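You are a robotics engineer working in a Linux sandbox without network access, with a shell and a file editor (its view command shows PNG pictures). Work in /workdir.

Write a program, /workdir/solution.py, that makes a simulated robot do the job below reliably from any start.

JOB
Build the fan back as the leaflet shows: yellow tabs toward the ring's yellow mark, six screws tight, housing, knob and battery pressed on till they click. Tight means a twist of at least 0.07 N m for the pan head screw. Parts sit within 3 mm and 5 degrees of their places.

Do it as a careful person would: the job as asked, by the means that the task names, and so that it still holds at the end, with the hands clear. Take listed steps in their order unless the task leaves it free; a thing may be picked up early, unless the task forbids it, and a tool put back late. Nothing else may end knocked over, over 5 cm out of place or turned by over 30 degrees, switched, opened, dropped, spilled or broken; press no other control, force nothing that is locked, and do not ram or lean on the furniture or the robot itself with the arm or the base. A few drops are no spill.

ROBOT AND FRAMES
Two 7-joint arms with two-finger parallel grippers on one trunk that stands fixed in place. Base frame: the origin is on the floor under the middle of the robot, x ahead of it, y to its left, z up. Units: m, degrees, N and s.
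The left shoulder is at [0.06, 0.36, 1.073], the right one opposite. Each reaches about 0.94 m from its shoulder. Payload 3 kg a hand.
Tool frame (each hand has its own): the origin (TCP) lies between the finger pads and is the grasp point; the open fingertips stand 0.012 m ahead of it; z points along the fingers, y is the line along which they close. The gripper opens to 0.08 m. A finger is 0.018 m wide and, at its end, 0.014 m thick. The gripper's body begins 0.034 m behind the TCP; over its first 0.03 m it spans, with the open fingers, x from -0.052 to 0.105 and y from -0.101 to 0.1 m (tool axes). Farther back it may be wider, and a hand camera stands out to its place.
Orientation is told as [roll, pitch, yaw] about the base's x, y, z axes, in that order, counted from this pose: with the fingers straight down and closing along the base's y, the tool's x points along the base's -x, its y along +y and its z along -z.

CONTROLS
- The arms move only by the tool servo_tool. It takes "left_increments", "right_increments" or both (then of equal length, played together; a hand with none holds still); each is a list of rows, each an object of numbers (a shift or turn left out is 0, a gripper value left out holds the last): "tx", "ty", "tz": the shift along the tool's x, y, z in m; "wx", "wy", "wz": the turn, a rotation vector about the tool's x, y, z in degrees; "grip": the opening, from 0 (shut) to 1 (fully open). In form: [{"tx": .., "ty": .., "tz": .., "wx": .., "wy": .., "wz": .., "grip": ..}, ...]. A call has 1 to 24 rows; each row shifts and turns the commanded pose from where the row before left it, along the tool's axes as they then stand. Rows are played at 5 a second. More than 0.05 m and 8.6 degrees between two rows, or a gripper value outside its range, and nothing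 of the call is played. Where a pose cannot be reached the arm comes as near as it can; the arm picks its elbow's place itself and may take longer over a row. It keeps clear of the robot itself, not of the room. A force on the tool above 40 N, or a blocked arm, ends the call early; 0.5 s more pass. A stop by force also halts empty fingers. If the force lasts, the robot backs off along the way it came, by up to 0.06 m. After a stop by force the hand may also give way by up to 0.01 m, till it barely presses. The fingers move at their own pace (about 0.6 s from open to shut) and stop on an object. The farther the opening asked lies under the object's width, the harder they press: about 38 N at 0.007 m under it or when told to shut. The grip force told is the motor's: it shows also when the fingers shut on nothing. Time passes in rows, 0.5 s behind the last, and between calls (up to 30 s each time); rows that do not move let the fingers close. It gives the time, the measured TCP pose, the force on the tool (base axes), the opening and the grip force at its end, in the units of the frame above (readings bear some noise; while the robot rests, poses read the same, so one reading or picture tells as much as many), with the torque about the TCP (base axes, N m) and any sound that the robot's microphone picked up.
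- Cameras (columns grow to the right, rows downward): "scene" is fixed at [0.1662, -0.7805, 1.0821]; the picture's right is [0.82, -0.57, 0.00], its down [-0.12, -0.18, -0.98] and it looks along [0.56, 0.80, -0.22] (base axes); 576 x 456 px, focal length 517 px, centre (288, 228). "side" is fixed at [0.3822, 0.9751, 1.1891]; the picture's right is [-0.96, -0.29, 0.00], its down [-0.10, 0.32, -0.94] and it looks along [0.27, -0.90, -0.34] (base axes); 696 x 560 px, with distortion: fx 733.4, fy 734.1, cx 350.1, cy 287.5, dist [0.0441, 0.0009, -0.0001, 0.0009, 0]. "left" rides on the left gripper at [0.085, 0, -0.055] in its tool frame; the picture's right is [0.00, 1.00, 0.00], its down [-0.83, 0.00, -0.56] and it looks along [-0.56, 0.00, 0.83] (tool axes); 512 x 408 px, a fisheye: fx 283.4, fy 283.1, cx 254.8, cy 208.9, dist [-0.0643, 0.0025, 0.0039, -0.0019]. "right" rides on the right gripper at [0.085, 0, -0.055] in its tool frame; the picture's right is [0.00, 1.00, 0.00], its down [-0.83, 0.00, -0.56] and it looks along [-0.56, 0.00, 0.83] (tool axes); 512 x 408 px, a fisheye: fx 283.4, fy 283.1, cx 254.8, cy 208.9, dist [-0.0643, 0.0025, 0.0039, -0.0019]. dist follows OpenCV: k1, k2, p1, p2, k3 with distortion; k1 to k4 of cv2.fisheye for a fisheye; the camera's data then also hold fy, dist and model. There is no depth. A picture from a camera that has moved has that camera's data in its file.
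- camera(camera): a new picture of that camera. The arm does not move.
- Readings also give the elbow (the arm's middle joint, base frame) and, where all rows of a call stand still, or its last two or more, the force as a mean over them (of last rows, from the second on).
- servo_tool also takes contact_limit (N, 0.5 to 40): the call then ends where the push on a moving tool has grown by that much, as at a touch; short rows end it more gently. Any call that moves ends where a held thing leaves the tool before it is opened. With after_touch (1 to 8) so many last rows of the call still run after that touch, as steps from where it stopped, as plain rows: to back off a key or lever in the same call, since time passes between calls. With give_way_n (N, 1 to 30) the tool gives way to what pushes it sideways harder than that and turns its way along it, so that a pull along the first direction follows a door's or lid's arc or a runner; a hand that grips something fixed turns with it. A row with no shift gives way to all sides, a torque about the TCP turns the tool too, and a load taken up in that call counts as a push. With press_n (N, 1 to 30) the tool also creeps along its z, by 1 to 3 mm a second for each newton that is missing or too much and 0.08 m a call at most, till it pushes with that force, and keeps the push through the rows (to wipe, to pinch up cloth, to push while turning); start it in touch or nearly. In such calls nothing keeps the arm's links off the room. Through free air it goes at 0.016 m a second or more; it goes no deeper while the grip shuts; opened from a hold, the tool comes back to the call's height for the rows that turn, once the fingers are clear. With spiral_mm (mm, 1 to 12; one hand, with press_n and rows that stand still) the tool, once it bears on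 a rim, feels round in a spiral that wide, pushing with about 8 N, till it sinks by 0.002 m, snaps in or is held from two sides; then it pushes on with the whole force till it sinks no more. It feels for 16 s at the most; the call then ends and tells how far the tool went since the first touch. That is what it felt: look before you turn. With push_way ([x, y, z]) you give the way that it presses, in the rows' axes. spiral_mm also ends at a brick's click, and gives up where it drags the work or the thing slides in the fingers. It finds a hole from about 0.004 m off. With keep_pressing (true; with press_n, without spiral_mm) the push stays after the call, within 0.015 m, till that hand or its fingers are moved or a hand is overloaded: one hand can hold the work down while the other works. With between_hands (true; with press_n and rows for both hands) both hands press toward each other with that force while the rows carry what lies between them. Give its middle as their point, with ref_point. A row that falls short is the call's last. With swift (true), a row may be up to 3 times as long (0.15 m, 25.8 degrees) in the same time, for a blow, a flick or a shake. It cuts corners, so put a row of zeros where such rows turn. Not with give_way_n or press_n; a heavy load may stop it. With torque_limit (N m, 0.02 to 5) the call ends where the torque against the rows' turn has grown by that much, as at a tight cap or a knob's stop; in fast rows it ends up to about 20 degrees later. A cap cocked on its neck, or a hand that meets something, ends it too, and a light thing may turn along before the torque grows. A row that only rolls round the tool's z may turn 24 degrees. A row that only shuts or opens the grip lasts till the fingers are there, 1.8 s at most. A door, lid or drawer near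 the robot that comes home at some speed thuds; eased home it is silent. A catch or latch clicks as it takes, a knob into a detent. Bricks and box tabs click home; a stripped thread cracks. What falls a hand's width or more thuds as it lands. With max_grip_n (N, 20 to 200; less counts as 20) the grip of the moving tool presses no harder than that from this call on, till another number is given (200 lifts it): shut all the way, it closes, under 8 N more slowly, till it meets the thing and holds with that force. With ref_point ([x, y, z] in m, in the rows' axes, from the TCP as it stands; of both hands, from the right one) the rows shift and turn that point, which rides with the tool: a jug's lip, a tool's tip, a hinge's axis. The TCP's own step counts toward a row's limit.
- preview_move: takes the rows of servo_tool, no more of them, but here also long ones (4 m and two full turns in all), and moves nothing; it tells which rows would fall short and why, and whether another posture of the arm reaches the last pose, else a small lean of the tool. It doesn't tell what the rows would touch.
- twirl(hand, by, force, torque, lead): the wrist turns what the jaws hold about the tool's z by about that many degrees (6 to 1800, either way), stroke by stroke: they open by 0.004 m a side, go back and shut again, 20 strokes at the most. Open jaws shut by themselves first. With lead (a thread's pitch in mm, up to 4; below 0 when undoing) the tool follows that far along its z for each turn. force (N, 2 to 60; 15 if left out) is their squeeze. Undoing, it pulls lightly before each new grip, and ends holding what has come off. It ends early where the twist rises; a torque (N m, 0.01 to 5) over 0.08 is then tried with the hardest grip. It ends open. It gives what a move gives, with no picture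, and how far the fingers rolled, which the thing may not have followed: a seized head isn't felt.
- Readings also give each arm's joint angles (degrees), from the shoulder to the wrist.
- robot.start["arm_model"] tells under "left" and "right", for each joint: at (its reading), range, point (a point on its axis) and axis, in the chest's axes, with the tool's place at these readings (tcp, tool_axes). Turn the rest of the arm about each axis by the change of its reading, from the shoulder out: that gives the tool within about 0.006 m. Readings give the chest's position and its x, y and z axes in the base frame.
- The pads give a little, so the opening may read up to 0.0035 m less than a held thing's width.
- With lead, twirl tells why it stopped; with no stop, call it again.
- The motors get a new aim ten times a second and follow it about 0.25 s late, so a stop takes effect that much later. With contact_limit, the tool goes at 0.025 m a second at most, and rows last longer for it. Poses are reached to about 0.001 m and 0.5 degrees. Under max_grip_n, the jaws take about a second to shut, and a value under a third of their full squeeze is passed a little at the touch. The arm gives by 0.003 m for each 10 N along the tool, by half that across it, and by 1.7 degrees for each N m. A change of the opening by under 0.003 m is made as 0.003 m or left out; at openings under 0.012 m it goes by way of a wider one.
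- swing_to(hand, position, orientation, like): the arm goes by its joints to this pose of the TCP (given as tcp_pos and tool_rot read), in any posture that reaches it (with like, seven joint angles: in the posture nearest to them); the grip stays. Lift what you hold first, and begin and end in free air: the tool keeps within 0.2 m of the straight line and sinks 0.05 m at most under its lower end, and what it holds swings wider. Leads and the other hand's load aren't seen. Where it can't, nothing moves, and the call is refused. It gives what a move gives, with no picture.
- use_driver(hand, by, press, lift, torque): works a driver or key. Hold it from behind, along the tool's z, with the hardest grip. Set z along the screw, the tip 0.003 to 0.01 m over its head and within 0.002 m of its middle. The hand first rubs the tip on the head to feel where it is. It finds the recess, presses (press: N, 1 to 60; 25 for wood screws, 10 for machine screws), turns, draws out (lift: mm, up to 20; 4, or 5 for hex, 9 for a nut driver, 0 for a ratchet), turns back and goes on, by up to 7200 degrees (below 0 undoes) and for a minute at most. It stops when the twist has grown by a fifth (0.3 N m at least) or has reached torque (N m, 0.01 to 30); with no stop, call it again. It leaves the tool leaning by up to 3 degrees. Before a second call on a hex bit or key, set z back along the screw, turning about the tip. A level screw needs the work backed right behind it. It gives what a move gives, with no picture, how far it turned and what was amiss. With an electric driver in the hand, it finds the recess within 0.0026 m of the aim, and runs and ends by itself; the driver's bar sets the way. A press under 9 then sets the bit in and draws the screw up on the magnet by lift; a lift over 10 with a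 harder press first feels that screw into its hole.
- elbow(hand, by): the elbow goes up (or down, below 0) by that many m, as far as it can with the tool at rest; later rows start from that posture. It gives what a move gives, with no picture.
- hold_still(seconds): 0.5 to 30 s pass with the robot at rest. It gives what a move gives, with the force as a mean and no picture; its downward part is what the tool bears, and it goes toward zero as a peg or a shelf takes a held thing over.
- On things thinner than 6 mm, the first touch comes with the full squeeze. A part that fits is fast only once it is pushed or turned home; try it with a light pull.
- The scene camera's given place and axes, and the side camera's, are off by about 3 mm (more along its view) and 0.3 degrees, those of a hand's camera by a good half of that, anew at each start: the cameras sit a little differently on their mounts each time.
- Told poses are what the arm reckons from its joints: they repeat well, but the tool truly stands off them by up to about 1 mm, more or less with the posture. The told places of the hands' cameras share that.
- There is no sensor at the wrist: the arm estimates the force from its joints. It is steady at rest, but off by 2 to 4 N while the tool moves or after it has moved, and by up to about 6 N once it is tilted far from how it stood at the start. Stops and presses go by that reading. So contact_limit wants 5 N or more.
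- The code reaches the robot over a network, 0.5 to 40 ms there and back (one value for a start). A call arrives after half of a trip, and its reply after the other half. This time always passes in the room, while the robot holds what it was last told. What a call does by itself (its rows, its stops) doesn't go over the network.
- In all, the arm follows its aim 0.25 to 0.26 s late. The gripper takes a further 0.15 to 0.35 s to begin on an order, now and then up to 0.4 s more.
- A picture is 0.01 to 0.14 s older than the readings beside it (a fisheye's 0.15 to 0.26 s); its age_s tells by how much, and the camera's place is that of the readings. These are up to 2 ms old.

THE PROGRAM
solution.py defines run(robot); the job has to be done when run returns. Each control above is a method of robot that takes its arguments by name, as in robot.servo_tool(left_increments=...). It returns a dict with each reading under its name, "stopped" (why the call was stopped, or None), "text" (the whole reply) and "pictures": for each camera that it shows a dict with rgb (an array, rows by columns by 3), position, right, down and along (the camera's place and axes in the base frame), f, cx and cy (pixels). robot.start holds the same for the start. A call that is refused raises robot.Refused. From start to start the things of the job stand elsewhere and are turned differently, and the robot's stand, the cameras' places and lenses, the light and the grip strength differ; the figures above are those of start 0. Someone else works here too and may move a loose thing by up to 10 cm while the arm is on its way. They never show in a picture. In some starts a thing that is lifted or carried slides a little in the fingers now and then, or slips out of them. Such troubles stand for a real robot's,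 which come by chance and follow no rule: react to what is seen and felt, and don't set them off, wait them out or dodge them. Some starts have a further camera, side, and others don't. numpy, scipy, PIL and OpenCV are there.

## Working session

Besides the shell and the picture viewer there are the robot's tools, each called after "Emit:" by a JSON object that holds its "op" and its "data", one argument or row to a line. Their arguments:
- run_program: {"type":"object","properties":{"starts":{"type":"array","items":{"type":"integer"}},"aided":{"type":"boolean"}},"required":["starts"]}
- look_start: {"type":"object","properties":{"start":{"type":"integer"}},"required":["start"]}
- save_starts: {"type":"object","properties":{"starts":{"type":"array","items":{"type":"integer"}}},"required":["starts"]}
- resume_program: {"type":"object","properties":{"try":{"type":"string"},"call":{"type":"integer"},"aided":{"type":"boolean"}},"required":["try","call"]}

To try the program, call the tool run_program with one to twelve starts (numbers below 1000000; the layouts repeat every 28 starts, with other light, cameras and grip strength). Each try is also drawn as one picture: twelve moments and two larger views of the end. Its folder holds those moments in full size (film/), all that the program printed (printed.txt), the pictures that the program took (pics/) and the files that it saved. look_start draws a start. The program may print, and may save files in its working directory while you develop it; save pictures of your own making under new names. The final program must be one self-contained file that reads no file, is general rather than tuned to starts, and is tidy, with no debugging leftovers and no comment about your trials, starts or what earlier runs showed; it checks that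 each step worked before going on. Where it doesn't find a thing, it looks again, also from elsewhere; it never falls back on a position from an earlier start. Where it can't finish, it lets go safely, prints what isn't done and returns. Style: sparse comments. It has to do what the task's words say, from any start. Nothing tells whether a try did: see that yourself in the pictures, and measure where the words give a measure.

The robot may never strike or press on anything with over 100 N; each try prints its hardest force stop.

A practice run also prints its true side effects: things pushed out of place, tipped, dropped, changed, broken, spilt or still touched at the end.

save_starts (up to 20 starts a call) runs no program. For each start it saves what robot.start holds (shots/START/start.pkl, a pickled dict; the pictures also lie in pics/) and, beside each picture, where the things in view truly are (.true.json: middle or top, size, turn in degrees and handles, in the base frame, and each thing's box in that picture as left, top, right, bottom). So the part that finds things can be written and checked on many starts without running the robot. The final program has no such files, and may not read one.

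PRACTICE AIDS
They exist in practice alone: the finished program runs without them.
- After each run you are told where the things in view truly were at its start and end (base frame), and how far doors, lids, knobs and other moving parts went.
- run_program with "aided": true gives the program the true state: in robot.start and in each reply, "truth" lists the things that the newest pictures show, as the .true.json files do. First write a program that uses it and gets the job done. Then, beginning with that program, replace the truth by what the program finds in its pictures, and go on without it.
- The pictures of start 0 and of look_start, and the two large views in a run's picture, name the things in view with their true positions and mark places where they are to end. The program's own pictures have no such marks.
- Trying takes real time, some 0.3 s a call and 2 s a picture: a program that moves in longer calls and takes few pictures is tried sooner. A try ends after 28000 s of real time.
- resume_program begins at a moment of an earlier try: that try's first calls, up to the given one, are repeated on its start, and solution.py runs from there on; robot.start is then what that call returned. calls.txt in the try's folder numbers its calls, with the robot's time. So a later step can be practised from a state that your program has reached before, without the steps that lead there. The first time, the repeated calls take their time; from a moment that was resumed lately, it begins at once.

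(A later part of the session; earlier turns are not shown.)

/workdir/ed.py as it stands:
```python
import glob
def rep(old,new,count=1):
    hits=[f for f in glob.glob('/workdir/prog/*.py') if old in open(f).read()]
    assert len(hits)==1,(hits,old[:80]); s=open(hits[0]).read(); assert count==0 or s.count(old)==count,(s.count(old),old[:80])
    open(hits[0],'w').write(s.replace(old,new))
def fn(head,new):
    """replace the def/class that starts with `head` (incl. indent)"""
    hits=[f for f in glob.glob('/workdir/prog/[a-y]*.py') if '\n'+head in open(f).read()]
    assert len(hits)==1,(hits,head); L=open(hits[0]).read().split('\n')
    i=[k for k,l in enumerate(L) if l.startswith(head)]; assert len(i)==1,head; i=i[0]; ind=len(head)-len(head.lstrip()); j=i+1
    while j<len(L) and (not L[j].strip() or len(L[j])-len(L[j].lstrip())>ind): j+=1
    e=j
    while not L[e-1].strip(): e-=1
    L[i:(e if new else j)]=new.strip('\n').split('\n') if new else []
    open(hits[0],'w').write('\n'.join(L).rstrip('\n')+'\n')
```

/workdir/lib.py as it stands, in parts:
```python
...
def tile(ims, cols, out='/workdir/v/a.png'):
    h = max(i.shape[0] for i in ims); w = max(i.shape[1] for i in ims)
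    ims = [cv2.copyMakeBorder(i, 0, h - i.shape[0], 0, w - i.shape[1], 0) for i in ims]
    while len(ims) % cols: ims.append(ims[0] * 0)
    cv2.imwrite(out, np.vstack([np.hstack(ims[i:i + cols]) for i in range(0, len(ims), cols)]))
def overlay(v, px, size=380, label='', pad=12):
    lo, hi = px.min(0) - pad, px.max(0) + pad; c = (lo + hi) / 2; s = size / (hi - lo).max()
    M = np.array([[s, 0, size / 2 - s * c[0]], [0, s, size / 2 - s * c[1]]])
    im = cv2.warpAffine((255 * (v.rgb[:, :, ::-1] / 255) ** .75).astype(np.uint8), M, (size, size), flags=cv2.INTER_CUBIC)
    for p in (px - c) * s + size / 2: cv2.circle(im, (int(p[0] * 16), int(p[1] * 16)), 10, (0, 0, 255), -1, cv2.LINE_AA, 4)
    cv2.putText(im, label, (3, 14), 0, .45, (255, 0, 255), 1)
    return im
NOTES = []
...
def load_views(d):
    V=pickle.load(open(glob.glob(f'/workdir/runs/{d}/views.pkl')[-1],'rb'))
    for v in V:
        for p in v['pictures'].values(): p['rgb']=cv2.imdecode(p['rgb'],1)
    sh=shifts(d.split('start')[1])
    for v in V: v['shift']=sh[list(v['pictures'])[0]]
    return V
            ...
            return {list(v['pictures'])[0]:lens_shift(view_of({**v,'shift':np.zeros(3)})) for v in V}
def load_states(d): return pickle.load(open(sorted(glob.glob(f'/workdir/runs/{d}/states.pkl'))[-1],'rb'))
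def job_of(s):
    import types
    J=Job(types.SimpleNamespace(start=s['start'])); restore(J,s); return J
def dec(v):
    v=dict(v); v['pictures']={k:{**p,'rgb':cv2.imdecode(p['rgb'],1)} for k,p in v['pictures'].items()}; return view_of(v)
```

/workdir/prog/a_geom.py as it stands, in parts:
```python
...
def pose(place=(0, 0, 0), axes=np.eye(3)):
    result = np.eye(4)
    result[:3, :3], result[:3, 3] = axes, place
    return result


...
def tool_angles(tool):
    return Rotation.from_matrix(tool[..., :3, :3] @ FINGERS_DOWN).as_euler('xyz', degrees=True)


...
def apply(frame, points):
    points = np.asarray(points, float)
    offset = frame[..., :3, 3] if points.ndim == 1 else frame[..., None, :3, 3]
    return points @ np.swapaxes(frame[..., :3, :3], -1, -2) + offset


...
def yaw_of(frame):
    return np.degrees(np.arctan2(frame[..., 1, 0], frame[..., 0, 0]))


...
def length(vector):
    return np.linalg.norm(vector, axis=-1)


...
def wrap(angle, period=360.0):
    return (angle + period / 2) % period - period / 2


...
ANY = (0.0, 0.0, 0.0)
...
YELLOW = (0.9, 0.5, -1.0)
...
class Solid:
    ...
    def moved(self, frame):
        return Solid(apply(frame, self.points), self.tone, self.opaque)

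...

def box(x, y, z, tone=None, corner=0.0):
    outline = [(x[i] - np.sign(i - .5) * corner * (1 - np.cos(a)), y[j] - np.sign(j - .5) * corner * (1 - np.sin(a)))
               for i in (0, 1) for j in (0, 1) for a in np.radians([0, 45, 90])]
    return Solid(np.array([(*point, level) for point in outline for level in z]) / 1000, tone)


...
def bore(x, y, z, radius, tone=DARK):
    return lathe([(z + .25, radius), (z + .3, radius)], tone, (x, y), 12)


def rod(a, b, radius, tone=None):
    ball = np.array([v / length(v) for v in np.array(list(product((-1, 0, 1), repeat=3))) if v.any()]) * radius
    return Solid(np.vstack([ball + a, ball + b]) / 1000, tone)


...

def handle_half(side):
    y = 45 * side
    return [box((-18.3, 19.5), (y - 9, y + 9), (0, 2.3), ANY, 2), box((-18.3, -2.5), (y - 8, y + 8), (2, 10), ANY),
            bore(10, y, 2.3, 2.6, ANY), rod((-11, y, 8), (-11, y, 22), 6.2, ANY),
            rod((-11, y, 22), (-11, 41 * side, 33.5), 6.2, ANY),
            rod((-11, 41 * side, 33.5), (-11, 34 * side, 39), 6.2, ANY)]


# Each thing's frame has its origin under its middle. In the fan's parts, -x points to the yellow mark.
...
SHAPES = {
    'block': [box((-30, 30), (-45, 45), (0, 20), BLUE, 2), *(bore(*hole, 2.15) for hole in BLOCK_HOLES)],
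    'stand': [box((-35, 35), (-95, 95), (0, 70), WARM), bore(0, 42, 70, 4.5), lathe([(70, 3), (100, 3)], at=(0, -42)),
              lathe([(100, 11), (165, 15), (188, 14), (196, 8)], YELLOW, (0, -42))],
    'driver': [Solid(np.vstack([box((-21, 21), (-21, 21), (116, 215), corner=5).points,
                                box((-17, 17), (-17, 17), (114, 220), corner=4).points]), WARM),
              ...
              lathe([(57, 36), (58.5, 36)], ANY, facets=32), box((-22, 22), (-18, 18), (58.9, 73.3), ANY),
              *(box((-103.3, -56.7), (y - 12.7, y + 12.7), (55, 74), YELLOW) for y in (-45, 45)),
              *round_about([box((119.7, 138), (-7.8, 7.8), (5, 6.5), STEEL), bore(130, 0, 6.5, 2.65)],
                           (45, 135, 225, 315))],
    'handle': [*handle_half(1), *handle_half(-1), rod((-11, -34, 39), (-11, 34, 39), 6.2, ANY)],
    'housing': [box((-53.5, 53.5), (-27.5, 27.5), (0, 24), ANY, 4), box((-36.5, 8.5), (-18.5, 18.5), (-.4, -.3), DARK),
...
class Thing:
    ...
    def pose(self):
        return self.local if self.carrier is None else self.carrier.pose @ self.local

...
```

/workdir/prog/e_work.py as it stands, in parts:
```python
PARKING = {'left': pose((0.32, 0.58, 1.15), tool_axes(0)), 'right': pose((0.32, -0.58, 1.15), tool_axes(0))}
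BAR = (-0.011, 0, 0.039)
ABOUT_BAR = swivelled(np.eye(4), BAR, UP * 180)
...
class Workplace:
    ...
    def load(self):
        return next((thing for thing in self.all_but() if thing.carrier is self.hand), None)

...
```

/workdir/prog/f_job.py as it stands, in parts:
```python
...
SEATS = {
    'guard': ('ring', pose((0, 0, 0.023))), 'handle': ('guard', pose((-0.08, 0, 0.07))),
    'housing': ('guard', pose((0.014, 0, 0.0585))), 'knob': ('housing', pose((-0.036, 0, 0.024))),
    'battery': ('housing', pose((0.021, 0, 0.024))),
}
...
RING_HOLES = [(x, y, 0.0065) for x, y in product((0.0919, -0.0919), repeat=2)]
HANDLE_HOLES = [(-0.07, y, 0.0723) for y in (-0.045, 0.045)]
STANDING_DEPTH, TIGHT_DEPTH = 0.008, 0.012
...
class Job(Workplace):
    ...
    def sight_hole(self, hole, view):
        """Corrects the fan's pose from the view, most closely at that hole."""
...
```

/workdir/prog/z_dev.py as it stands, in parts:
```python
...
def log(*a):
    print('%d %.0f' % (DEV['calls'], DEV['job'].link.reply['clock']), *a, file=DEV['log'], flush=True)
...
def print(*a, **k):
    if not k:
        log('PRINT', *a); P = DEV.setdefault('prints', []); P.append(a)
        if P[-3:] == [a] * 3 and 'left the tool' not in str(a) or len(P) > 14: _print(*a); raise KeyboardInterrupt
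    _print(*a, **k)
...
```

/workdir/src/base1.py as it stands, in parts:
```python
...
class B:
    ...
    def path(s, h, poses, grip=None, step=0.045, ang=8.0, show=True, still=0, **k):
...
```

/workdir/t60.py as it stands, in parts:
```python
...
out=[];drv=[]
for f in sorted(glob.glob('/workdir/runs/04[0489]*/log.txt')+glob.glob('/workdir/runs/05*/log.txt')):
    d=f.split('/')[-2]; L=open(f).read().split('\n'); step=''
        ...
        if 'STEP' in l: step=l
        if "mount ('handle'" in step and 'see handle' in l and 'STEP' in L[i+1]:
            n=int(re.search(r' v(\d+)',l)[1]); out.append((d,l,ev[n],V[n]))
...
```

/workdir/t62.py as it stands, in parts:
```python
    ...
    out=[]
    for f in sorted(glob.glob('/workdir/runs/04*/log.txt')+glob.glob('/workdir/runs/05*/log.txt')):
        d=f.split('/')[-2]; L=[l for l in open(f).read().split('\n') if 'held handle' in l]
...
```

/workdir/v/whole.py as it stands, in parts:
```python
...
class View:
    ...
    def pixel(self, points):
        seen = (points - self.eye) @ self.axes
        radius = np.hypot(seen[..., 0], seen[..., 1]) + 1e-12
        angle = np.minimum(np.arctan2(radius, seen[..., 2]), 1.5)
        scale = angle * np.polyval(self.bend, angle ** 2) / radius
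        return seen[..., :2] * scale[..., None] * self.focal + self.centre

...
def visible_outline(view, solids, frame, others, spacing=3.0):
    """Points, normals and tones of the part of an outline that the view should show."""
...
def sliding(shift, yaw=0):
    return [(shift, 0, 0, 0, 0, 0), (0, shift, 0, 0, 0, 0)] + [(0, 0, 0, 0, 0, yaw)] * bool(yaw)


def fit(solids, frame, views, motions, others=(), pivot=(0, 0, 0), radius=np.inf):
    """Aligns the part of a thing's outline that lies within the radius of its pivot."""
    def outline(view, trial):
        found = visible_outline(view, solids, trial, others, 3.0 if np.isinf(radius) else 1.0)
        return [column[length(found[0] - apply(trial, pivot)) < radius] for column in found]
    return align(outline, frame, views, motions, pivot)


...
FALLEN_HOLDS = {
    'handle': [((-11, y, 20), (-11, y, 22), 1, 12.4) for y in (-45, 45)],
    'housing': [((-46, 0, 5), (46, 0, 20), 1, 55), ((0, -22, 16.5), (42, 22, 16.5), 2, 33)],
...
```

```bash
cd /workdir && s(){ echo "== $1"; ./lg $1 $2 $3 | awk '/sunk/{n++; a[n]=$0; next} {if(n){for(i=1;i<=n;i++) if(i<=3||i>n-2) print a[i]; n=0}; print}' | head -$4; }; s 040_start149 1099 1200 12; s 049_start233 1006 1090 12; s 044_start181 1070 1110 13; s 049_start232 904 945 11; s 049_start244 870 910 11; s 040_start142 832 870 11; s 044_start188 927 940 8;  s 044_start193 952 965 8; s 044_start194 970 980 7
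```

```text
== 040_start149
1099 see guard v88 .54 [-.5 .5 0] .4 err [-.7 .1 0] yaw .3 
1099 see guard v88 .71 [-1.1 -1.1 0] 0 err [.4 1.2 0] yaw .3 
1102 brought [.2 .3 9.6] F [0 0 2] w 7.9 err [-.3 -.2 .1] tilt 4 [0 0 -152]
1103 sunk [.6 .3 7.6] F [0 0 2] w 7.9 err [-.7 -.2 .1] tilt 4 
1105 sunk [-.9 -.6 7.5] F [0 0 1] w 7.9 err [-.2 -.3 .2] tilt 4 
1107 sunk [-.6 .4 7.6] F [0 0 1] w 7.9 err [-.5 -.3 .1] tilt 4 
1185 sunk [-3.4 -.3 6.9] F [0 0 2] w 7.9 err [-2.7 -.6 .8] tilt 19 
1187 sunk [3.2 1.6 6.4] F [0 0 2] w 7.9 err [-2.3 -1.5 .3] tilt 20 
1188 felt [4.7 3.7 -.5] F [0 0 2] w 7.9 err [-2.8 -1.5 1.2] tilt 22 
1189 sunk [4.7 3.7 -.5] F [0 0 2] w 7.9 err [-2.8 -1.6 1.2] tilt 22 
1191 STEP seat_screw ((-.07 .045 .0723) None)
1191 plan standing screw [690.5 -205.7 762] right .7 direct [0 0 60]
== 049_start233
1006 see guard v78 .55 [0 .3 0] -.2 err [-.3 .3 0] yaw .1 
1006 see guard v78 .73 [-.7 -.8 0] 0 err [.4 1.1 0] yaw .1 
1009 brought [.1 .3 9.1] F [0 2 1] w 8 err [.4 0 -.4] tilt 4 [0 0 -153]
1010 sunk [.8 .2 7] F [0 1 0] w 8 err [-.3 .1 .7] tilt 5 
1012 sunk [-.6 -.2 7.3] F [0 1 1] w 8 err [.1 .5 .4] tilt 6 
1014 sunk [.7 -.4 7.1] F [-1 1 0] w 8 err [-.2 .7 .6] tilt 7 
1076 sunk [-2 .8 6.3] F [1 2 0] w 8 err [-2.5 -.5 1.4] tilt 24 
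1078 sunk [1.3 -2.8 6] F [0 2 2] w 8 err [-2.8 -.9 1.7] tilt 27 
1079 felt [6.2 -1.9 -1] F [1 0 0] w 8 err [-5.8 -1.8 4.7] tilt 64 
1080 sunk [6.4 -1.2 -1.7] F [0 0 5] w 8 err [-5 -2.5 5.4] tilt 67 
1082 STEP seat_screw ((-.07 .045 .0723) None)
1082 plan standing screw [689.6 -206.5 762] right .7 direct [0 0 45]
== 044_start181
1070 see guard v95 .48 [-1.9 -.1 0] -.6 err [.9 1.5 0] yaw 1 
1070 see guard v95 .70 [-.4 .2 0] 0 err [1.3 1.3 0] yaw 1 
1073 brought [.2 .3 9.1] F [1 0 1] w 7.8 err [.1 -.8 .6] tilt 2 [0 0 -134]
1074 sunk [.5 0 7.3] F [0 -1 0] w 7.8 err [-.3 -.6 .4] tilt 2 
1076 sunk [-.9 .3 6.4] F [1 0 0] w 7.8 err [.1 .1 1.3] tilt 3 
1078 sunk [-.3 -.7 6.3] F [0 1 1] w 7.8 err [.5 .1 1.4] tilt 3 
1100 sunk [.7 -1.1 6.2] F [1 1 0] w 7.8 err [-.5 -.5 1.5] tilt 5 
1102 sunk [2.4 1.2 -3.4] F [1 1 2] w 7.8 err [-1.1 -.8 1.1] 
1102 PRINT seat_screw: the screw went down beside its hole
== 049_start232
904 see guard v86 .53 [1.1 1 0] .5 err [.1 -1.4 0] yaw -.6 
904 see guard v86 .72 [-.8 .5 0] 0 err [.9 -1.9 0] yaw -.6 
909 brought [.1 -.3 9.4] F [-1 1 0] w 7.8 err [.4 1.9 -.7] tilt 2 [0 0 -89]
910 sunk [.2 -.5 7.8] F [0 2 0] w 7.8 err [.4 2.1 -.1] tilt 2 
912 sunk [-.4 .4 7.7] F [1 1 -1] w 7.8 err [-.1 1.2 0] tilt 2 
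914 sunk [.7 1.1 7.6] F [0 1 0] w 7.8 err [-.2 1.5 .1] tilt 2 
934 sunk [-.6 -1.7 7.7] F [0 0 1] w 7.8 err [.1 2.3 0] tilt 1 
936 sunk [.4 -2.3 -1.8] F [1 -1 1] w 7.8 err [.1 .9 -.5] 
938 STEP seat_screw ((-.07 .045 .0723) None)
938 plan standing screw [409.1 -154.1 762] left .7 direct [0 0 44]
== 049_start244
870 see guard v76 .52 [1 .6 0] -.3 err [-1.2 -.1 0] yaw .3 
870 see guard v76 .76 [-.3 1.5 0] 0 err [-.8 -1.5 0] yaw .3 
876 brought [-.3 -.7 10] F [2 2 0] w 7.8 err [-1 .9 -.3] tilt 6 [1 0 75]
877 sunk [-.1 -.3 7.7] F [3 1 0] w 7.8 err [-.2 .6 0] tilt 6 
879 sunk [.1 .7 7.6] F [2 1 1] w 7.8 err [-.4 .6 .1] tilt 6 
881 sunk [.8 -.4 7.6] F [1 1 2] w 7.8 err [-1.1 .7 .1] tilt 6 
903 sunk [1.2 1.2 7.8] F [3 0 1] w 7.8 err [-.5 1.1 -.1] tilt 6 
905 sunk [-.7 -1.6 -1.7] F [0 2 -3] w 7.8 err [-.6 -.1 -.6] 
907 STEP seat_screw ((-.07 .045 .0723) None)
907 plan driver [780.1 -382.9 756] right 0 direct [0 -30 0]
== 040_start142
832 see guard v68 .57 [-1.4 -1 0] -.6 err [1.1 -.6 0] yaw .9 
832 see guard v68 .71 [-.9 1.9 0] 0 err [2 -2.4 0] yaw .9 
835 brought [-.1 -.4 9.1] F [0 0 2] w 8.1 err [-.1 -.7 -.4] tilt 1 [0 0 89]
836 sunk [.5 -.2 7.6] F [0 0 1] w 8.1 err [.3 .1 .1] tilt 1 
838 sunk [-.7 .9 7.5] F [0 -1 2] w 8.1 err [.5 -1 .2] tilt 1 
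840 sunk [-.4 -.2 7.6] F [1 0 1] w 8.1 err [.2 -.9 .1] tilt 1 
862 sunk [-2.1 -.2 7.4] F [-1 -1 3] w 8.1 err [-.1 -.9 .3] tilt 1 
864 sunk [-1.2 -2.6 -2.4] F [0 -2 2] w 8.1 err [1 -.5 .1] 
866 STEP seat_screw ((-.07 .045 .0723) None)
866 plan standing screw [590.4 -164.5 762] right 1 direct [0 -9 0]
== 044_start188
927 see guard v82 .54 [3 -.4 0] .6 err [-1.3 -.6 0] yaw .1 
927 see guard v82 .69 [.7 1.9 0] 0 err [-2 -2.5 0] yaw .1 
936 brought [.1 .4 9.8] F [0 2 0] w 7.8 err [-.3 -.8 .9] tilt 7 [0 0 90]
937 sunk [-.3 0 3.8] F [1 1 1] w 7.8 err [-.9 -.4 .9] tilt 7 
938 felt [-.9 -1.8 -3.4] F [0 0 0] w 8.1 err [.6 -.6 1.1] 
939 sunk [-.9 -1.7 -3.4] F [0 0 2] w 8.1 err [.6 -.6 1.1] 
939 PRINT seat_screw: the screw went down beside its hole
== 044_start193
952 see guard v76 .51 [-4.2 1.7 0] .4 err [1.4 -.2 0] yaw -.6 
952 see guard v76 .74 [.9 -1.2 0] 0 err [.5 1 0] yaw -.6 
955 brought [0 .1 9.7] F [1 0 3] w 8 err [-.1 -1 0] tilt 2 [0 0 -30]
956 sunk [.2 .3 4.7] F [1 0 4] w 8 err [.7 -1.2 0] tilt 2 
957 felt [-.9 -1.1 -3.5] F [2 0 4] w 8 err [-3.2 1.3 2.2] tilt 2 
958 sunk [-.9 -1.1 -3.6] F [2 0 5] w 8 err [-3.2 1.3 2.3] tilt 2 
958 PRINT seat_screw: the screw went down beside its hole
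== 044_start194
970 see guard v97 .55 [-.4 -1.1 0] .6 err [0 .1 0] yaw -.1 
970 see guard v97 .67 [1 .1 0] 0 err [-.9 0 0] yaw -.1 
978 brought [.3 .3 9.6] F [-1 -1 -1] w 7.8 err [-.1 -.4 1.1] [0 0 -90]
979 sunk [-.1 .4 -3.3] F [0 -2 0] w 7.8 err [.4 -.5 1] 
979 PRINT seat_screw: the screw went down beside its hole
```

```bash
cd /workdir && export OMP_NUM_THREADS=1 OPENBLAS_NUM_THREADS=1 && cat > t65.py <<'E'
from lib import *
import re,os
out=[]
for f in sorted(glob.glob('/workdir/runs/04[0489]*/log.txt')+glob.glob('/workdir/runs/05*/log.txt')):
    d=f.split('/')[-2]; L=open(f).read().split('\n'); step='';cur=None
    try: S=pickle.load(open(f.replace('log.txt','states.pkl'),'rb')); V=pickle.load(open(f.replace('log.txt','views.pkl'),'rb'))
    except Exception: continue
    for i,l in enumerate(L):
        if 'STEP' in l or 'PRINT' in l or ' plan ' in l:
            if cur: cur['end']=l; out.append(cur); cur=None
            if 'STEP' in l: step=l
        if 'seat_screw' in step and 'see guard' in l and 'see guard' in L[i-1]:
            n=int(re.search(r' v(\d+)',l)[1])
            cur=dict(run=d,n=n,step=step,ev=[e for e in S['events'] if e['view']==n],view=V[n],lines=[])
        if cur: cur['lines'].append(l)
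pickle.dump(out,open('v/holes.pkl','wb')); print(len(out))
E
cat > t66.py <<'E'
from lib import *
ims=[]
want=[('040_start149',88),('049_start233',78),('053_start289',128),('049_start232',86),('044_start181',95),('040_start142',68)]
for c in pickle.load(open('v/holes.pkl','rb')):
    if (c['run'],c['n']) in want:
        e=c['ev'][-1]; J=job_of(e); v=dec(c['view']); g,h=J['guard'],J['handle']; hole=eval(c['step'].split('seat_screw')[1])[0]
        solids=g.solids+[s.moved(h.local) for s in h.solids]
        p=visible_outline(v,solids,e['frame'],[],1.0)[0]; p=p[length(p-apply(e['frame'],hole))<.03]
        ims.append(overlay(v,v.pixel(p),400,'%s %d'%(c['run'],c['n']),20))
tile(ims,3)
E
(ulimit -v 3500000; timeout 500 python3 t65.py; timeout 100 python3 t66.py)
```

```text
371
```

View /workdir/v/a.png

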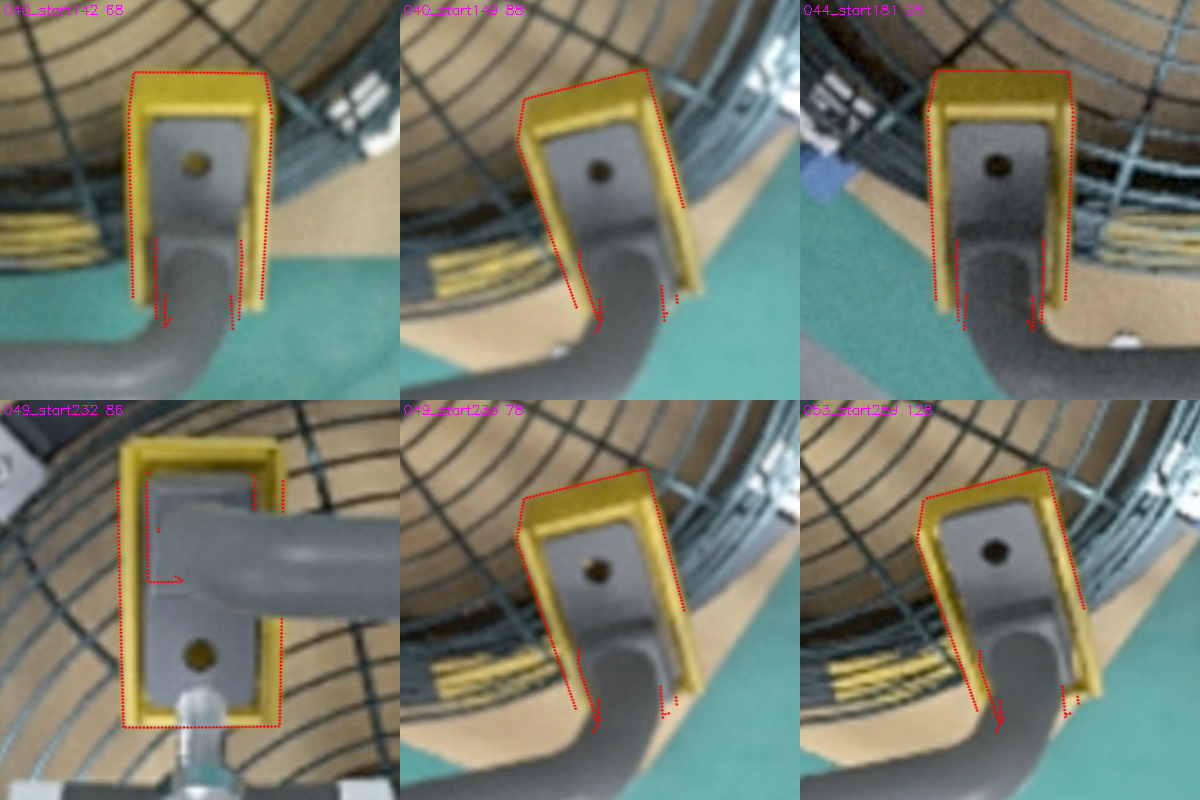

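```bash
cd /workdir && export OMP_NUM_THREADS=1 OPENBLAS_NUM_THREADS=1 && cat > t67.py <<'E'
from lib import *
import re
ims=[];R=[]
np.set_printoptions(suppress=True,linewidth=170)
for c in pickle.load(open('v/holes.pkl','rb')):
    if '0.0723' not in c['step']: continue
    e=c['ev'][-1]; J=job_of(e); v=dec(c['view']); g,h=J['guard'],J['handle']; hole=eval(c['step'].split('seat_screw')[1])[0]
    est=e['frame'] if e['score']>.55 else g.pose
    S=[l for l in c['lines'] if ' sunk ' in l]
    last=np.array(eval(re.search(r'sunk (\[[^]]*\])',S[-1])[1]))
    b=[bore(*np.multiply(hole,1000)-(0,0,.3),2.6)]
    f,s=fit(b,est,[v],sliding(.004),[],hole,.03)
    d=(f-est)[:2,3]*1000; tool=v.tool; ax=tool[:2,:2]/length(tool[:2,:2].T)
    R.append([int(c['run'][9:]),len(S),last[2],*(last[:2]@ax),*(d@ax),s,wrap(tool_angles(tool)[2]-yaw_of(est)),v.side=='left'])
    if len(S)>9: ims.append(overlay(v,v.pixel(np.vstack([visible_outline(v,b,k,[],2.)[0] for k in (f,est)])),200,'%s %d %.2f'%(c['run'][9:],len(S),s),20))
R=np.array(R); print(R[np.argsort(R[:,8])].round(1)[:, :]); tile(ims,6)
ok=(R[:,2]<0)&(R[:,1]<30); print(R[ok,3:5].std(0),(R[ok,3:5]-R[ok,5:7]).std(0),(R[ok,3:5]-R[ok,5:7]).mean(0))
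E
(ulimit -v 3500000; timeout 500 python3 t67.py | sed 's/  */ /g; s/\. / /g; s/\[ /[/' | paste - - )
```

```text
[[243 3 -2.5 .. 0.8 -179.9 1 ]	 [307 3 -2.6 .. 0.9 -179.9 1 ]
 [238 4 -1.9 .. 0.8 -179.9 0 ]	 ...
 [154 2 -2.7 .. 0.8 179.9 0 ]	 [244 4 -1.7 .. 0.7 179.9 0 ]
 [304 5 -1.9 .. 0.9 180 0 ]]	[1.02247775 0.72134249] [0.90407799 0.86777193] [0.00327137 0.16306852]
```

View /workdir/v/a.png

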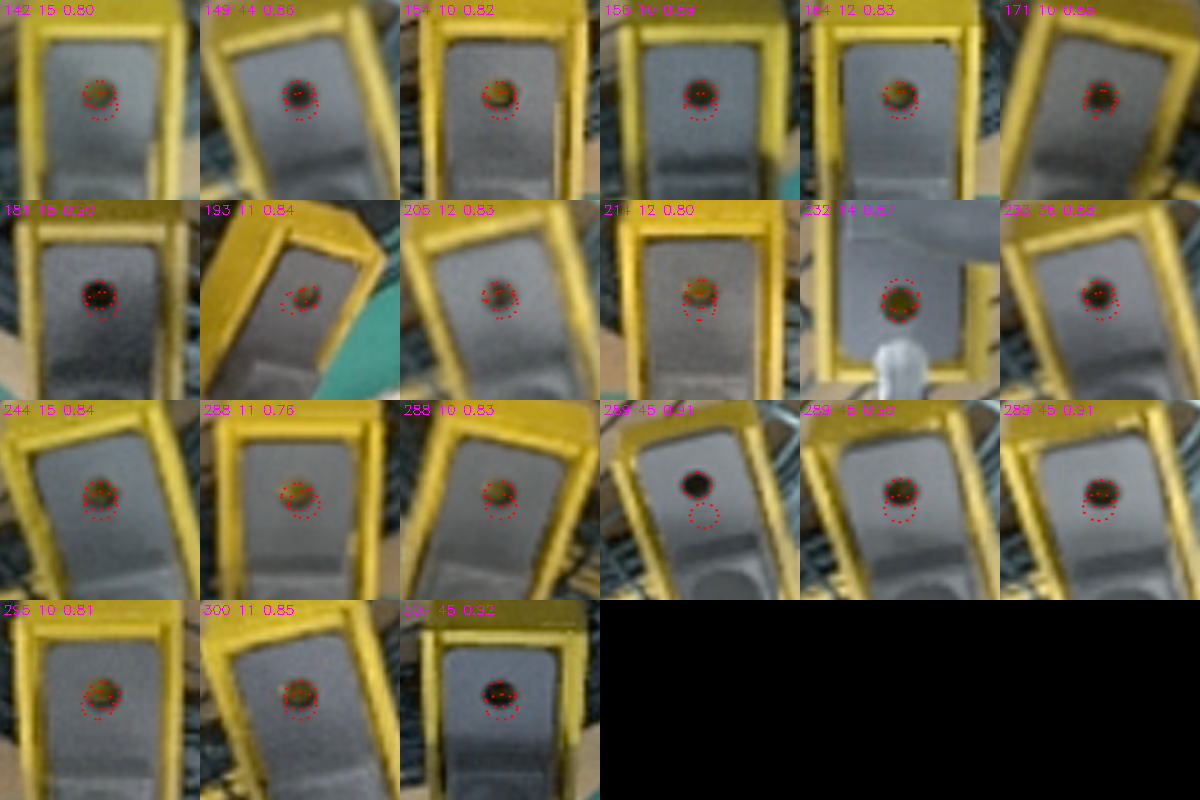

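```bash
cd /workdir && export OMP_NUM_THREADS=1 OPENBLAS_NUM_THREADS=1 && cat >> t67.py <<'E'
print('bin n dabs | final offset (tool x,y) mean sd | bore shift mean sd | resid mean sd')
for a in range(-180,180,45):
    k=ok&(np.abs(wrap(R[:,8]-a))<=22.5)
    if k.any(): print(a,k.sum(),R[k,1].mean().round(1),'|',R[k,3:5].mean(0).round(1),R[k,3:5].std(0).round(1),'|',R[k,5:7].mean(0).round(1),R[k,5:7].std(0).round(1),'|',(R[k,3:5]-R[k,5:7]).mean(0).round(1),(R[k,3:5]-R[k,5:7]).std(0).round(1))
print(np.sort(R[:,7])[:8].round(2))
E
(ulimit -v 3500000; timeout 500 python3 t67.py | tail -9)
```

```text
 [ 304.     5.    -1.9 ...    0.9  180.     0. ]]
[1.02247775 0.72134249] [0.90407799 0.86777193] [0.00327137 0.16306852]
bin n dabs | final offset (tool x,y) mean sd | bore shift mean sd | resid mean sd
-180 84 5.3 | [1.4 0.2] [0.8 0.8] | [ 1.6 -0.1] [0.6 0.6] | [-0.2  0.3] [0.9 0.9]
-90 6 1.0 | [0.3 0.1] [0.4 0.5] | [-0.   0.7] [0.5 0.3] | [ 0.3 -0.6] [0.7 0.5]
-45 8 1.0 | [-0.   0.2] [0.2 0.3] | [-0.6  0.6] [0.5 0.3] | [ 0.6 -0.3] [0.6 0.4]
0 13 2.5 | [-0.3 -0.2] [0.8 0.4] | [-1.  -0.2] [0.4 0.4] | [0.7 0.1] [0.7 0.5]
45 5 1.6 | [-0.2 -0.4] [0.4 0.8] | [-0.7 -0.7] [0.7 0.3] | [0.5 0.4] [0.4 0.8]
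[0.69 0.7  0.71 0.71 0.72 0.72 0.73 0.73]
```

```bash
cd /workdir && export OMP_NUM_THREADS=1 OPENBLAS_NUM_THREADS=1 && cat > t68.py <<'E'
from lib import *
from multiprocessing import Pool
C=pickle.load(open('v/holes.pkl','rb'))
C=[c for c in C if '0.0723' not in c['step']][::9]
D=[]
for c in C:
    e=c['ev'][0]; J=job_of(e); D.append((dec(c['view']),e['frame']))
del C
G=SHAPES['guard']; rest=G[1:3]
def solids(p): return rest+[box((p[0],p[1]),(s*p[2]-p[3],s*p[2]+p[3]),(p[4],p[5]),YELLOW) for s in (-1,1)]
M=sliding(.002,1.2)+[(0,0,.0015,0,0,0)]
def sc(p):
    S=solids(p); return np.mean([fit(S,f,[v],M)[1] for v,f in D])
p=np.array([-103.3,-56.7,45,12.7,55,74.]); t=time.time(); print(sc(p),len(D),time.time()-t,flush=True)
p=np.array([-102.8,-57.5,46,12.7,56,74.]); print(sc(p),flush=True)
D=[(v,fit(solids(p),f,[v],M)[0]) for v,f in D]
with Pool(2) as P:
    for rnd in range(2):
        for i,st in enumerate((.7,.7,.6,.5,1.5,1)):
            e=np.eye(6)[i]*st; a,c=P.map(sc,[p-e,p+e]); b=sc(p)
            k=np.clip((c-a)/2/max(2*b-a-c,1e-4),-1.2,1.2); p=p+k*e; print(i,np.round([a,b,c],3),p.round(1),flush=True)
            if time.time()-t>500: break
E
(ulimit -v 3500000; timeout 570 python3 t68.py)
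```

```text
0.6379916786175938 28 2.258441925048828
0.6670173067367579
0 [0.672 0.678 0.677] [-102.5  -57.5   46.    12.7   56.    74. ]
1 [0.675 0.678 0.677] [-102.5  -57.3   46.    12.7   56.    74. ]
2 [0.676 0.678 0.68 ] [-102.5  -57.3   46.7   12.7   56.    74. ]
3 [0.686 0.68  0.671] [-102.5  -57.3   46.7   12.1   56.    74. ]
4 [0.663 0.688 0.688] [-102.5  -57.3   46.7   12.1   56.7   74. ]
5 [0.685 0.689 0.683] [-102.5  -57.3   46.7   12.1   56.7   73.9]
0 [0.683 0.69  0.69 ] [-102.1  -57.3   46.7   12.1   56.7   73.9]
1 [0.685 0.692 0.695] [-102.1  -56.5   46.7   12.1   56.7   73.9]
2 [0.693 0.695 0.689] [-102.1  -56.5   46.6   12.1   56.7   73.9]
3 [0.691 0.696 0.694] [-102.1  -56.5   46.6   12.2   56.7   73.9]
4 [0.677 0.694 0.696] [-102.1  -56.5   46.6   12.2   57.7   73.9]
5 [0.692 0.698 0.695] [-102.1  -56.5   46.6   12.2   57.7   74.1]
```

```bash
cd /workdir && export OMP_NUM_THREADS=1 OPENBLAS_NUM_THREADS=1 && cat > t68.py <<'E'
from lib import *
from multiprocessing import Pool
C=pickle.load(open('v/holes.pkl','rb'))
C=[c for c in C if '0.0723' not in c['step']][2::6]
D=[]
for c in C:
    e=c['ev'][0]; J=job_of(e); D.append((dec(c['view']),e['frame']))
del C
G=SHAPES['guard']; rest=G[:3]+G[5:]
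def solids(p): return rest+[box((p[0],p[1]),(s*p[2]-p[3],s*p[2]+p[3]),(p[4],p[5]),YELLOW) for s in (-1,1)]
M=sliding(.002,1.2)+[(0,0,.0015,0,0,0)]
def sc(p):
    S=solids(p); return np.mean([fit(S,f,[v],M)[1] for v,f in D])
t=time.time();p=np.array([-102,-56.3,46.2,12.2,58.2,74.]); print(sc(p),flush=True)
D=[(v,fit(solids(p),f,[v],M)[0]) for v,f in D]
with Pool(2) as P:
    for rnd in range(3):
        for i,st in enumerate((.7,.7,.6,.5,1.5,1)):
            e=np.eye(6)[i]*st; a,c=P.map(sc,[p-e,p+e]); b=sc(p)
            k=np.clip((c-a)/2/max(2*b-a-c,1e-4),-1.2,1.2); p=p+k*e
        print(np.round([a,b,c],3),p.round(1),flush=True)
        if time.time()-t>350: break
E
(ulimit -v 3500000; timeout 570 python3 t68.py)
```

```text
0.606392460645312
[0.608 0.613 0.613] [-101.6  -56.2   46.    12.7   58.6   74.4]
[0.613 0.616 0.612] [-101.6  -56.2   45.6   12.7   58.8   74.3]
[0.614 0.616 0.614] [-101.3  -56.1   45.5   12.7   58.7   74.3]
```

```bash
cd /workdir && export OMP_NUM_THREADS=1 OPENBLAS_NUM_THREADS=1 && cat > t69.py <<'E'
from lib import *
from multiprocessing import Pool
import re,os
if not os.path.exists('v/mathandle.pkl'):
    out=[]
    for f in sorted(glob.glob('/workdir/runs/04[0489]*/log.txt')+glob.glob('/workdir/runs/05*/log.txt')):
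        d=f.split('/')[-2]; L=[l for l in open(f).read().split('\n') if 'see handle' in l and 'tilt 0' in l][:1]
        if not L: continue
        S=pickle.load(open(f.replace('log.txt','states.pkl'),'rb')); V=pickle.load(open(f.replace('log.txt','views.pkl'),'rb'))
        ev={e['view']:e for e in reversed(S['events'])}
        for l in L:
            n=int(re.search(r' v(\d+)',l)[1]); out.append((d,l,ev[n],V[n]))
    pickle.dump(out,open('v/mathandle.pkl','wb'))
D=[(dec(o),e['frame']) for d,l,e,o in pickle.load(open('v/mathandle.pkl','rb'))[::2]]
def solids(p):
    def half(side):
        y=p[0]*side
        return [box((p[1], p[2]), (y - p[3], y + p[3]), (0, 2.3), ANY, 2), box((p[4], p[5]), (y - p[6], y + p[6]), (2, p[7]), ANY),
            bore(p[8], y, 2.3, p[9], ANY), rod((-11, y, 8), (-11, y, 22), 6.2, ANY),
            rod((-11, y, 22), (-11, p[10] * side, 33.5), 6.2, ANY),
            rod((-11, p[10] * side, 33.5), (-11, p[11] * side, p[12]), 6.2, ANY)]
    return [*half(1),*half(-1),rod((-11, -p[11], p[12]), (-11, p[11], p[12]), 6.2, ANY)]
M=sliding(.002,1.2)+[(0,0,.0015,0,0,0)]
def sc(p):
    S=solids(p); return np.mean([fit(S,f,[v],M)[1] for v,f in D])
t=time.time();p=np.array([45,-18.3,19.5,9,-18.3,-2.5,8,10,10,2.6,41,34,39.]); print(sc(p),flush=True); p[0]=46
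with Pool(2) as P:
    for rnd in range(3):
        for i,st in enumerate((.6,.7,.7,.5,.7,.7,.5,1.5,.5,.3,1,1.5,.7)):
            e=np.eye(13)[i]*st; a,c=P.map(sc,[p-e,p+e]); b=sc(p)
            k=np.clip((c-a)/2/max(2*b-a-c,1e-3),-1.2,1.2); p=p+k*e
        print(np.round([a,b,c],3),p.round(1).tolist(),flush=True)
        if time.time()-t>330: break
E
(ulimit -v 3500000; timeout 575 python3 t69.py)
```

```text
0.6883671928135233
[0.708 0.711 0.714] [45.5, -17.6, 19.6, 8.8, -18.0, -3.3, 7.9, 10.1, 10.6, 2.6, 41.8, 34.5, 39.8]
[0.717 0.719 0.721] [45.7, -17.9, 19.7, 8.8, -17.3, -4.2, 8.1, 10.6, 10.9, 2.6, 42.1, 34.3, 40.7]
[0.721 0.723 0.725] [45.7, -17.8, 19.8, 8.8, -17.8, -5.0, 7.8, 10.7, 10.9, 2.6, 42.6, 34.6, 41.5]
```

```bash
cd /workdir && export OMP_NUM_THREADS=1 OPENBLAS_NUM_THREADS=1 && grep -n "45" prog/*.py | grep -v "0045\|135" | cut -c1-150; python3 - <<'E'
from ed import *
rep("def box(x, y, z, tone=None, corner=0.0):","def box(x, y, z, tone=None, corner=0.0, opaque=True):")
rep("for point in outline for level in z]) / 1000, tone)","for point in outline for level in z]) / 1000, tone, opaque)")
fn('def handle_half(','''
def handle_half(side):
    y = 46 * side
    return [box((-18, 19.8), (y - 9, y + 9), (0, 2.3), ANY, 2), box((-18, -4), (y - 8, y + 8), (2, 10), ANY),
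            bore(11, y, 2.3, 2.6, ANY), rod((-11, y, 8), (-11, y, 22), 6.2, ANY),
            rod((-11, y, 22), (-11, 42.5 * side, 33.5), 6.2, ANY),
            rod((-11, 42.5 * side, 33.5), (-11, 34.5 * side, 40), 6.2, ANY)]
''')
rep("rod((-11, -34, 39), (-11, 34, 39), 6.2, ANY)","rod((-11, -34.5, 40), (-11, 34.5, 40), 6.2, ANY)")
rep("*(box((-103.3, -56.7), (y - 12.7, y + 12.7), (55, 74), YELLOW) for y in (-45, 45)),",
"""*(box((-102.5, -56.8), (y - 12.7, y + 12.7), (58.5, 74), YELLOW, opaque=False) for y in (-46, 46)),
              *(box((-102, -57.3), (y - 12.2, y + 12.2), (59, 69.5)) for y in (-46, 46)),""")
rep("pose((-0.08, 0, 0.07))","pose((-0.081, 0, 0.07))")
rep("for y in (-0.045, 0.045)]","for y in (-0.046, 0.046)]")
rep("1, 12.4) for y in (-45, 45)]","1, 12.4) for y in (-46, 46)]")
rep("BAR = (-0.011, 0, 0.039)","BAR = (-0.011, 0, 0.04)")
E
cat > t67.py <<'E'
from lib import *
import re
from multiprocessing import Pool
np.set_printoptions(suppress=True,linewidth=170)
C=pickle.load(open('v/holes.pkl','rb'))
def one(i):
    c=C[i]
    e=c['ev'][-1]; J=job_of(e); v=dec(c['view']); hole=eval(c['step'].split('seat_screw')[1])[0]
    est=apply(e['frame'] if e['score']>.55 else J['guard'].pose,hole)
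    S=[l for l in c['lines'] if ' sunk ' in l]
    if not S or eval(c['step'].split('seat_screw')[1])[1]: return None
    last=np.array(eval(re.search(r'sunk (\[[^]]*\])',S[-1])[1]))
    J=job_of(c['ev'][0]); g=J['guard']; H=hole[2]>.05
    if H: J['handle'].local=SEATS['handle'][1]; hole=(hole[0],np.sign(hole[1])*.046,hole[2])
    NOTES.clear()
    try: J.sight_hole(hole,v)
    except Setback: pass
    d=(apply(g.pose,hole)-est)[:2]*1000; tool=v.tool; ax=tool[:2,:2]/length(tool[:2,:2].T)
    return [H,len(S),last[2],*(last[:2]@ax),*(d@ax),NOTES[-1][4],wrap(tool_angles(tool)[2]-yaw_of(g.pose)-(not H)*np.degrees(np.arctan2(hole[1],hole[0]))),NOTES[0][4],int(c['run'][9:])]
R=np.array([r for r in Pool(2).map(one,range(len(C))) if r])
for H in (1,0):
  ok=(R[:,2]<0)&(R[:,1]<30)&(R[:,0]==H); print('rms old',np.sqrt((R[ok,3:5]**2).mean(0)).round(2),'new',np.sqrt(((R[ok,3:5]-R[ok,5:7])**2).mean(0)).round(2),np.percentile(R[ok,7],[0,5,50]).round(2),np.percentile(R[ok,9],[0,5,50]).round(2))
  for a in range(-180,180,45):
    k=ok&(np.abs(wrap(R[:,8]-a))<=22.5)
    if k.any(): print(a,k.sum(),R[k,1].mean().round(1),'|',R[k,3:5].mean(0).round(1),R[k,3:5].std(0).round(1),'|',R[k,5:7].mean(0).round(1),R[k,5:7].std(0).round(1),'|',(R[k,3:5]-R[k,5:7]).mean(0).round(1),(R[k,3:5]-R[k,5:7]).std(0).round(1),R[k,7].mean().round(2))
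E
(ulimit -v 3500000; timeout 500 python3 t67.py)
```

```text
prog/a_geom.py:162:               for i in (0, 1) for j in (0, 1) for a in np.radians([0, 45, 90])]
prog/a_geom.py:191:    y = 45 * side
prog/a_geom.py:201:    'block': [box((-30, 30), (-45, 45), (0, 20), BLUE, 2), *(bore(*hole, 2.15) for hole in BLOCK_HOLES)],
prog/a_geom.py:218:              *(box((-103.3, -56.7), (y - 12.7, y + 12.7), (55, 74), YELLOW) for y in (-45, 45)),
prog/a_geom.py:248:    box((-46, 46), (-100, 100), (-145, -105), corner=40),
prog/b_wsight.py:194:        scores[np.abs(wrap(yaws - yaws[k])) < 45, max(row - 6, 0):row + 7, max(column - 6, 0):column + 7] = -1
prog/b_wsight.py:213:        if score > (0.45 if kind in ('guard', 'ring') else 0.53):
prog/b_wsight.py:280:        for allowed, doubt in ((motions[[0, 1, 2, 5]], 0.45), (motions, 0.49)):
prog/c_arm.py:95:    def rows(start, end, pace=0.045):
prog/d_plan.py:45:    'lying screw': [Grasp(*[inverse(lying_screw(0)) @ pinch((-5.7, 0, 0), 180, 45)] * 2, (0.0065, 0.0095), 0.02, 0)],
prog/d_plan.py:61:    'handle': [((-11, y, 20), (-11, y, 22), 1, 12.4) for y in (-45, 45)],
prog/d_plan.py:104:        after = inverse(lying_screw(0)) @ pinch((-4, 0, 0), *((0, 45) if pitch < 10 else (180, -24)))
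prog/e_work.py:15:     ('right', -0.2, -0.1, 0, 15), ('right', 0, -0.45, 80, 15), ('right', 0, -0.15, 90, 25),
prog/e_work.py:18:     ('right', -0.1, -0.52, 45, 25), ('right', -0.05, 0, 0, 30), ('left', -0.2, 0.15, 0, 25),
prog/e_work.py:127:        costs += angle_between(tools, near) / 45 + 8 * (relief.gaps(sight)[1] < 0) + 50 * extra
prog/e_work.py:218:            self.locate(ring, views, (0.62, 0.05), (0.45, 0.5), BENCH + 0.012)
prog/e_work.py:248:                    spots = stray_spots(part.kind, views, middle + (0.04, 0), (0.245, 0.56), self.all_but(part))
prog/e_work.py:278:            self.floor = plane_points(self['jig'].place, (0.45, 0.7), 0.005, BENCH)
prog/f_job.py:11:HANDLE_HOLES = [(-0.07, y, 0.0723) for y in (-0.045, 0.045)]
prog/f_job.py:240:        self.hand.lift(0.045 if thing.kind == 'driver' else 0.025, 0.012)
prog/f_job.py:317:        tools = np.array([pinch((0, 0, 0), yaw, pitch) for yaw in range(0, 360, 45) for pitch in (0, 30)])
prog/f_job.py:326:        for height in self.dabs(screw, goal, 0.0007, depth + 0.0025, 45):
prog/z_dev.py:27:    J.floor = plane_points(J['jig'].place, (0.45, 0.7), 0.005, BENCH); J.foreign = s['foreign']
rms old [1.42 0.73] new [0.77 0.75] [0.68 0.72 0.75] [0.49 0.55 0.61]
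-180 81 5.3 | [1.4 0.2] [0.8 0.8] | [ 1.6 -0.1] [0.4 0.3] | [-0.2  0.3] [0.8 0.7] 0.75
-90 6 1.0 | [0.3 0.1] [0.4 0.5] | [0.2 0.5] [0.2 0.2] | [ 0.1 -0.5] [0.4 0.5] 0.79
-45 8 1.0 | [-0.   0.2] [0.2 0.3] | [-0.1  0.3] [0.2 0.2] | [ 0.  -0.1] [0.3 0.4] 0.78
0 13 2.5 | [-0.3 -0.2] [0.8 0.4] | [-0.7 -0.1] [0.4 0.2] | [ 0.4 -0.1] [0.7 0.4] 0.74
45 5 1.6 | [-0.2 -0.4] [0.4 0.8] | [-0.4 -0.4] [0.3 0.2] | [0.1 0. ] [0.2 0.9] 0.75
rms old [0.91 0.66] new [0.84 0.66] [0.41 0.51 0.73] [0.44 0.5  0.6 ]
-180 106 1.8 | [0.4 0.1] [0.8 0.7] | [ 0. -0.] [0.1 0. ] | [0.4 0.1] [0.8 0.7] 0.84
-45 6 1.7 | [0.6 0.2] [0.7 0.3] | [-0. -0.] [0. 0.] | [0.7 0.2] [0.7 0.3] 0.68
0 106 2.3 | [0.6 0.1] [0.7 0.6] | [0.2 0. ] [0.5 0.1] | [0.4 0.1] [0.7 0.6] 0.63
45 4 1.5 | [1.  0.6] [0.6 0.5] | [ 0. -0.] [0. 0.] | [1.  0.7] [0.6 0.5] 0.69
```

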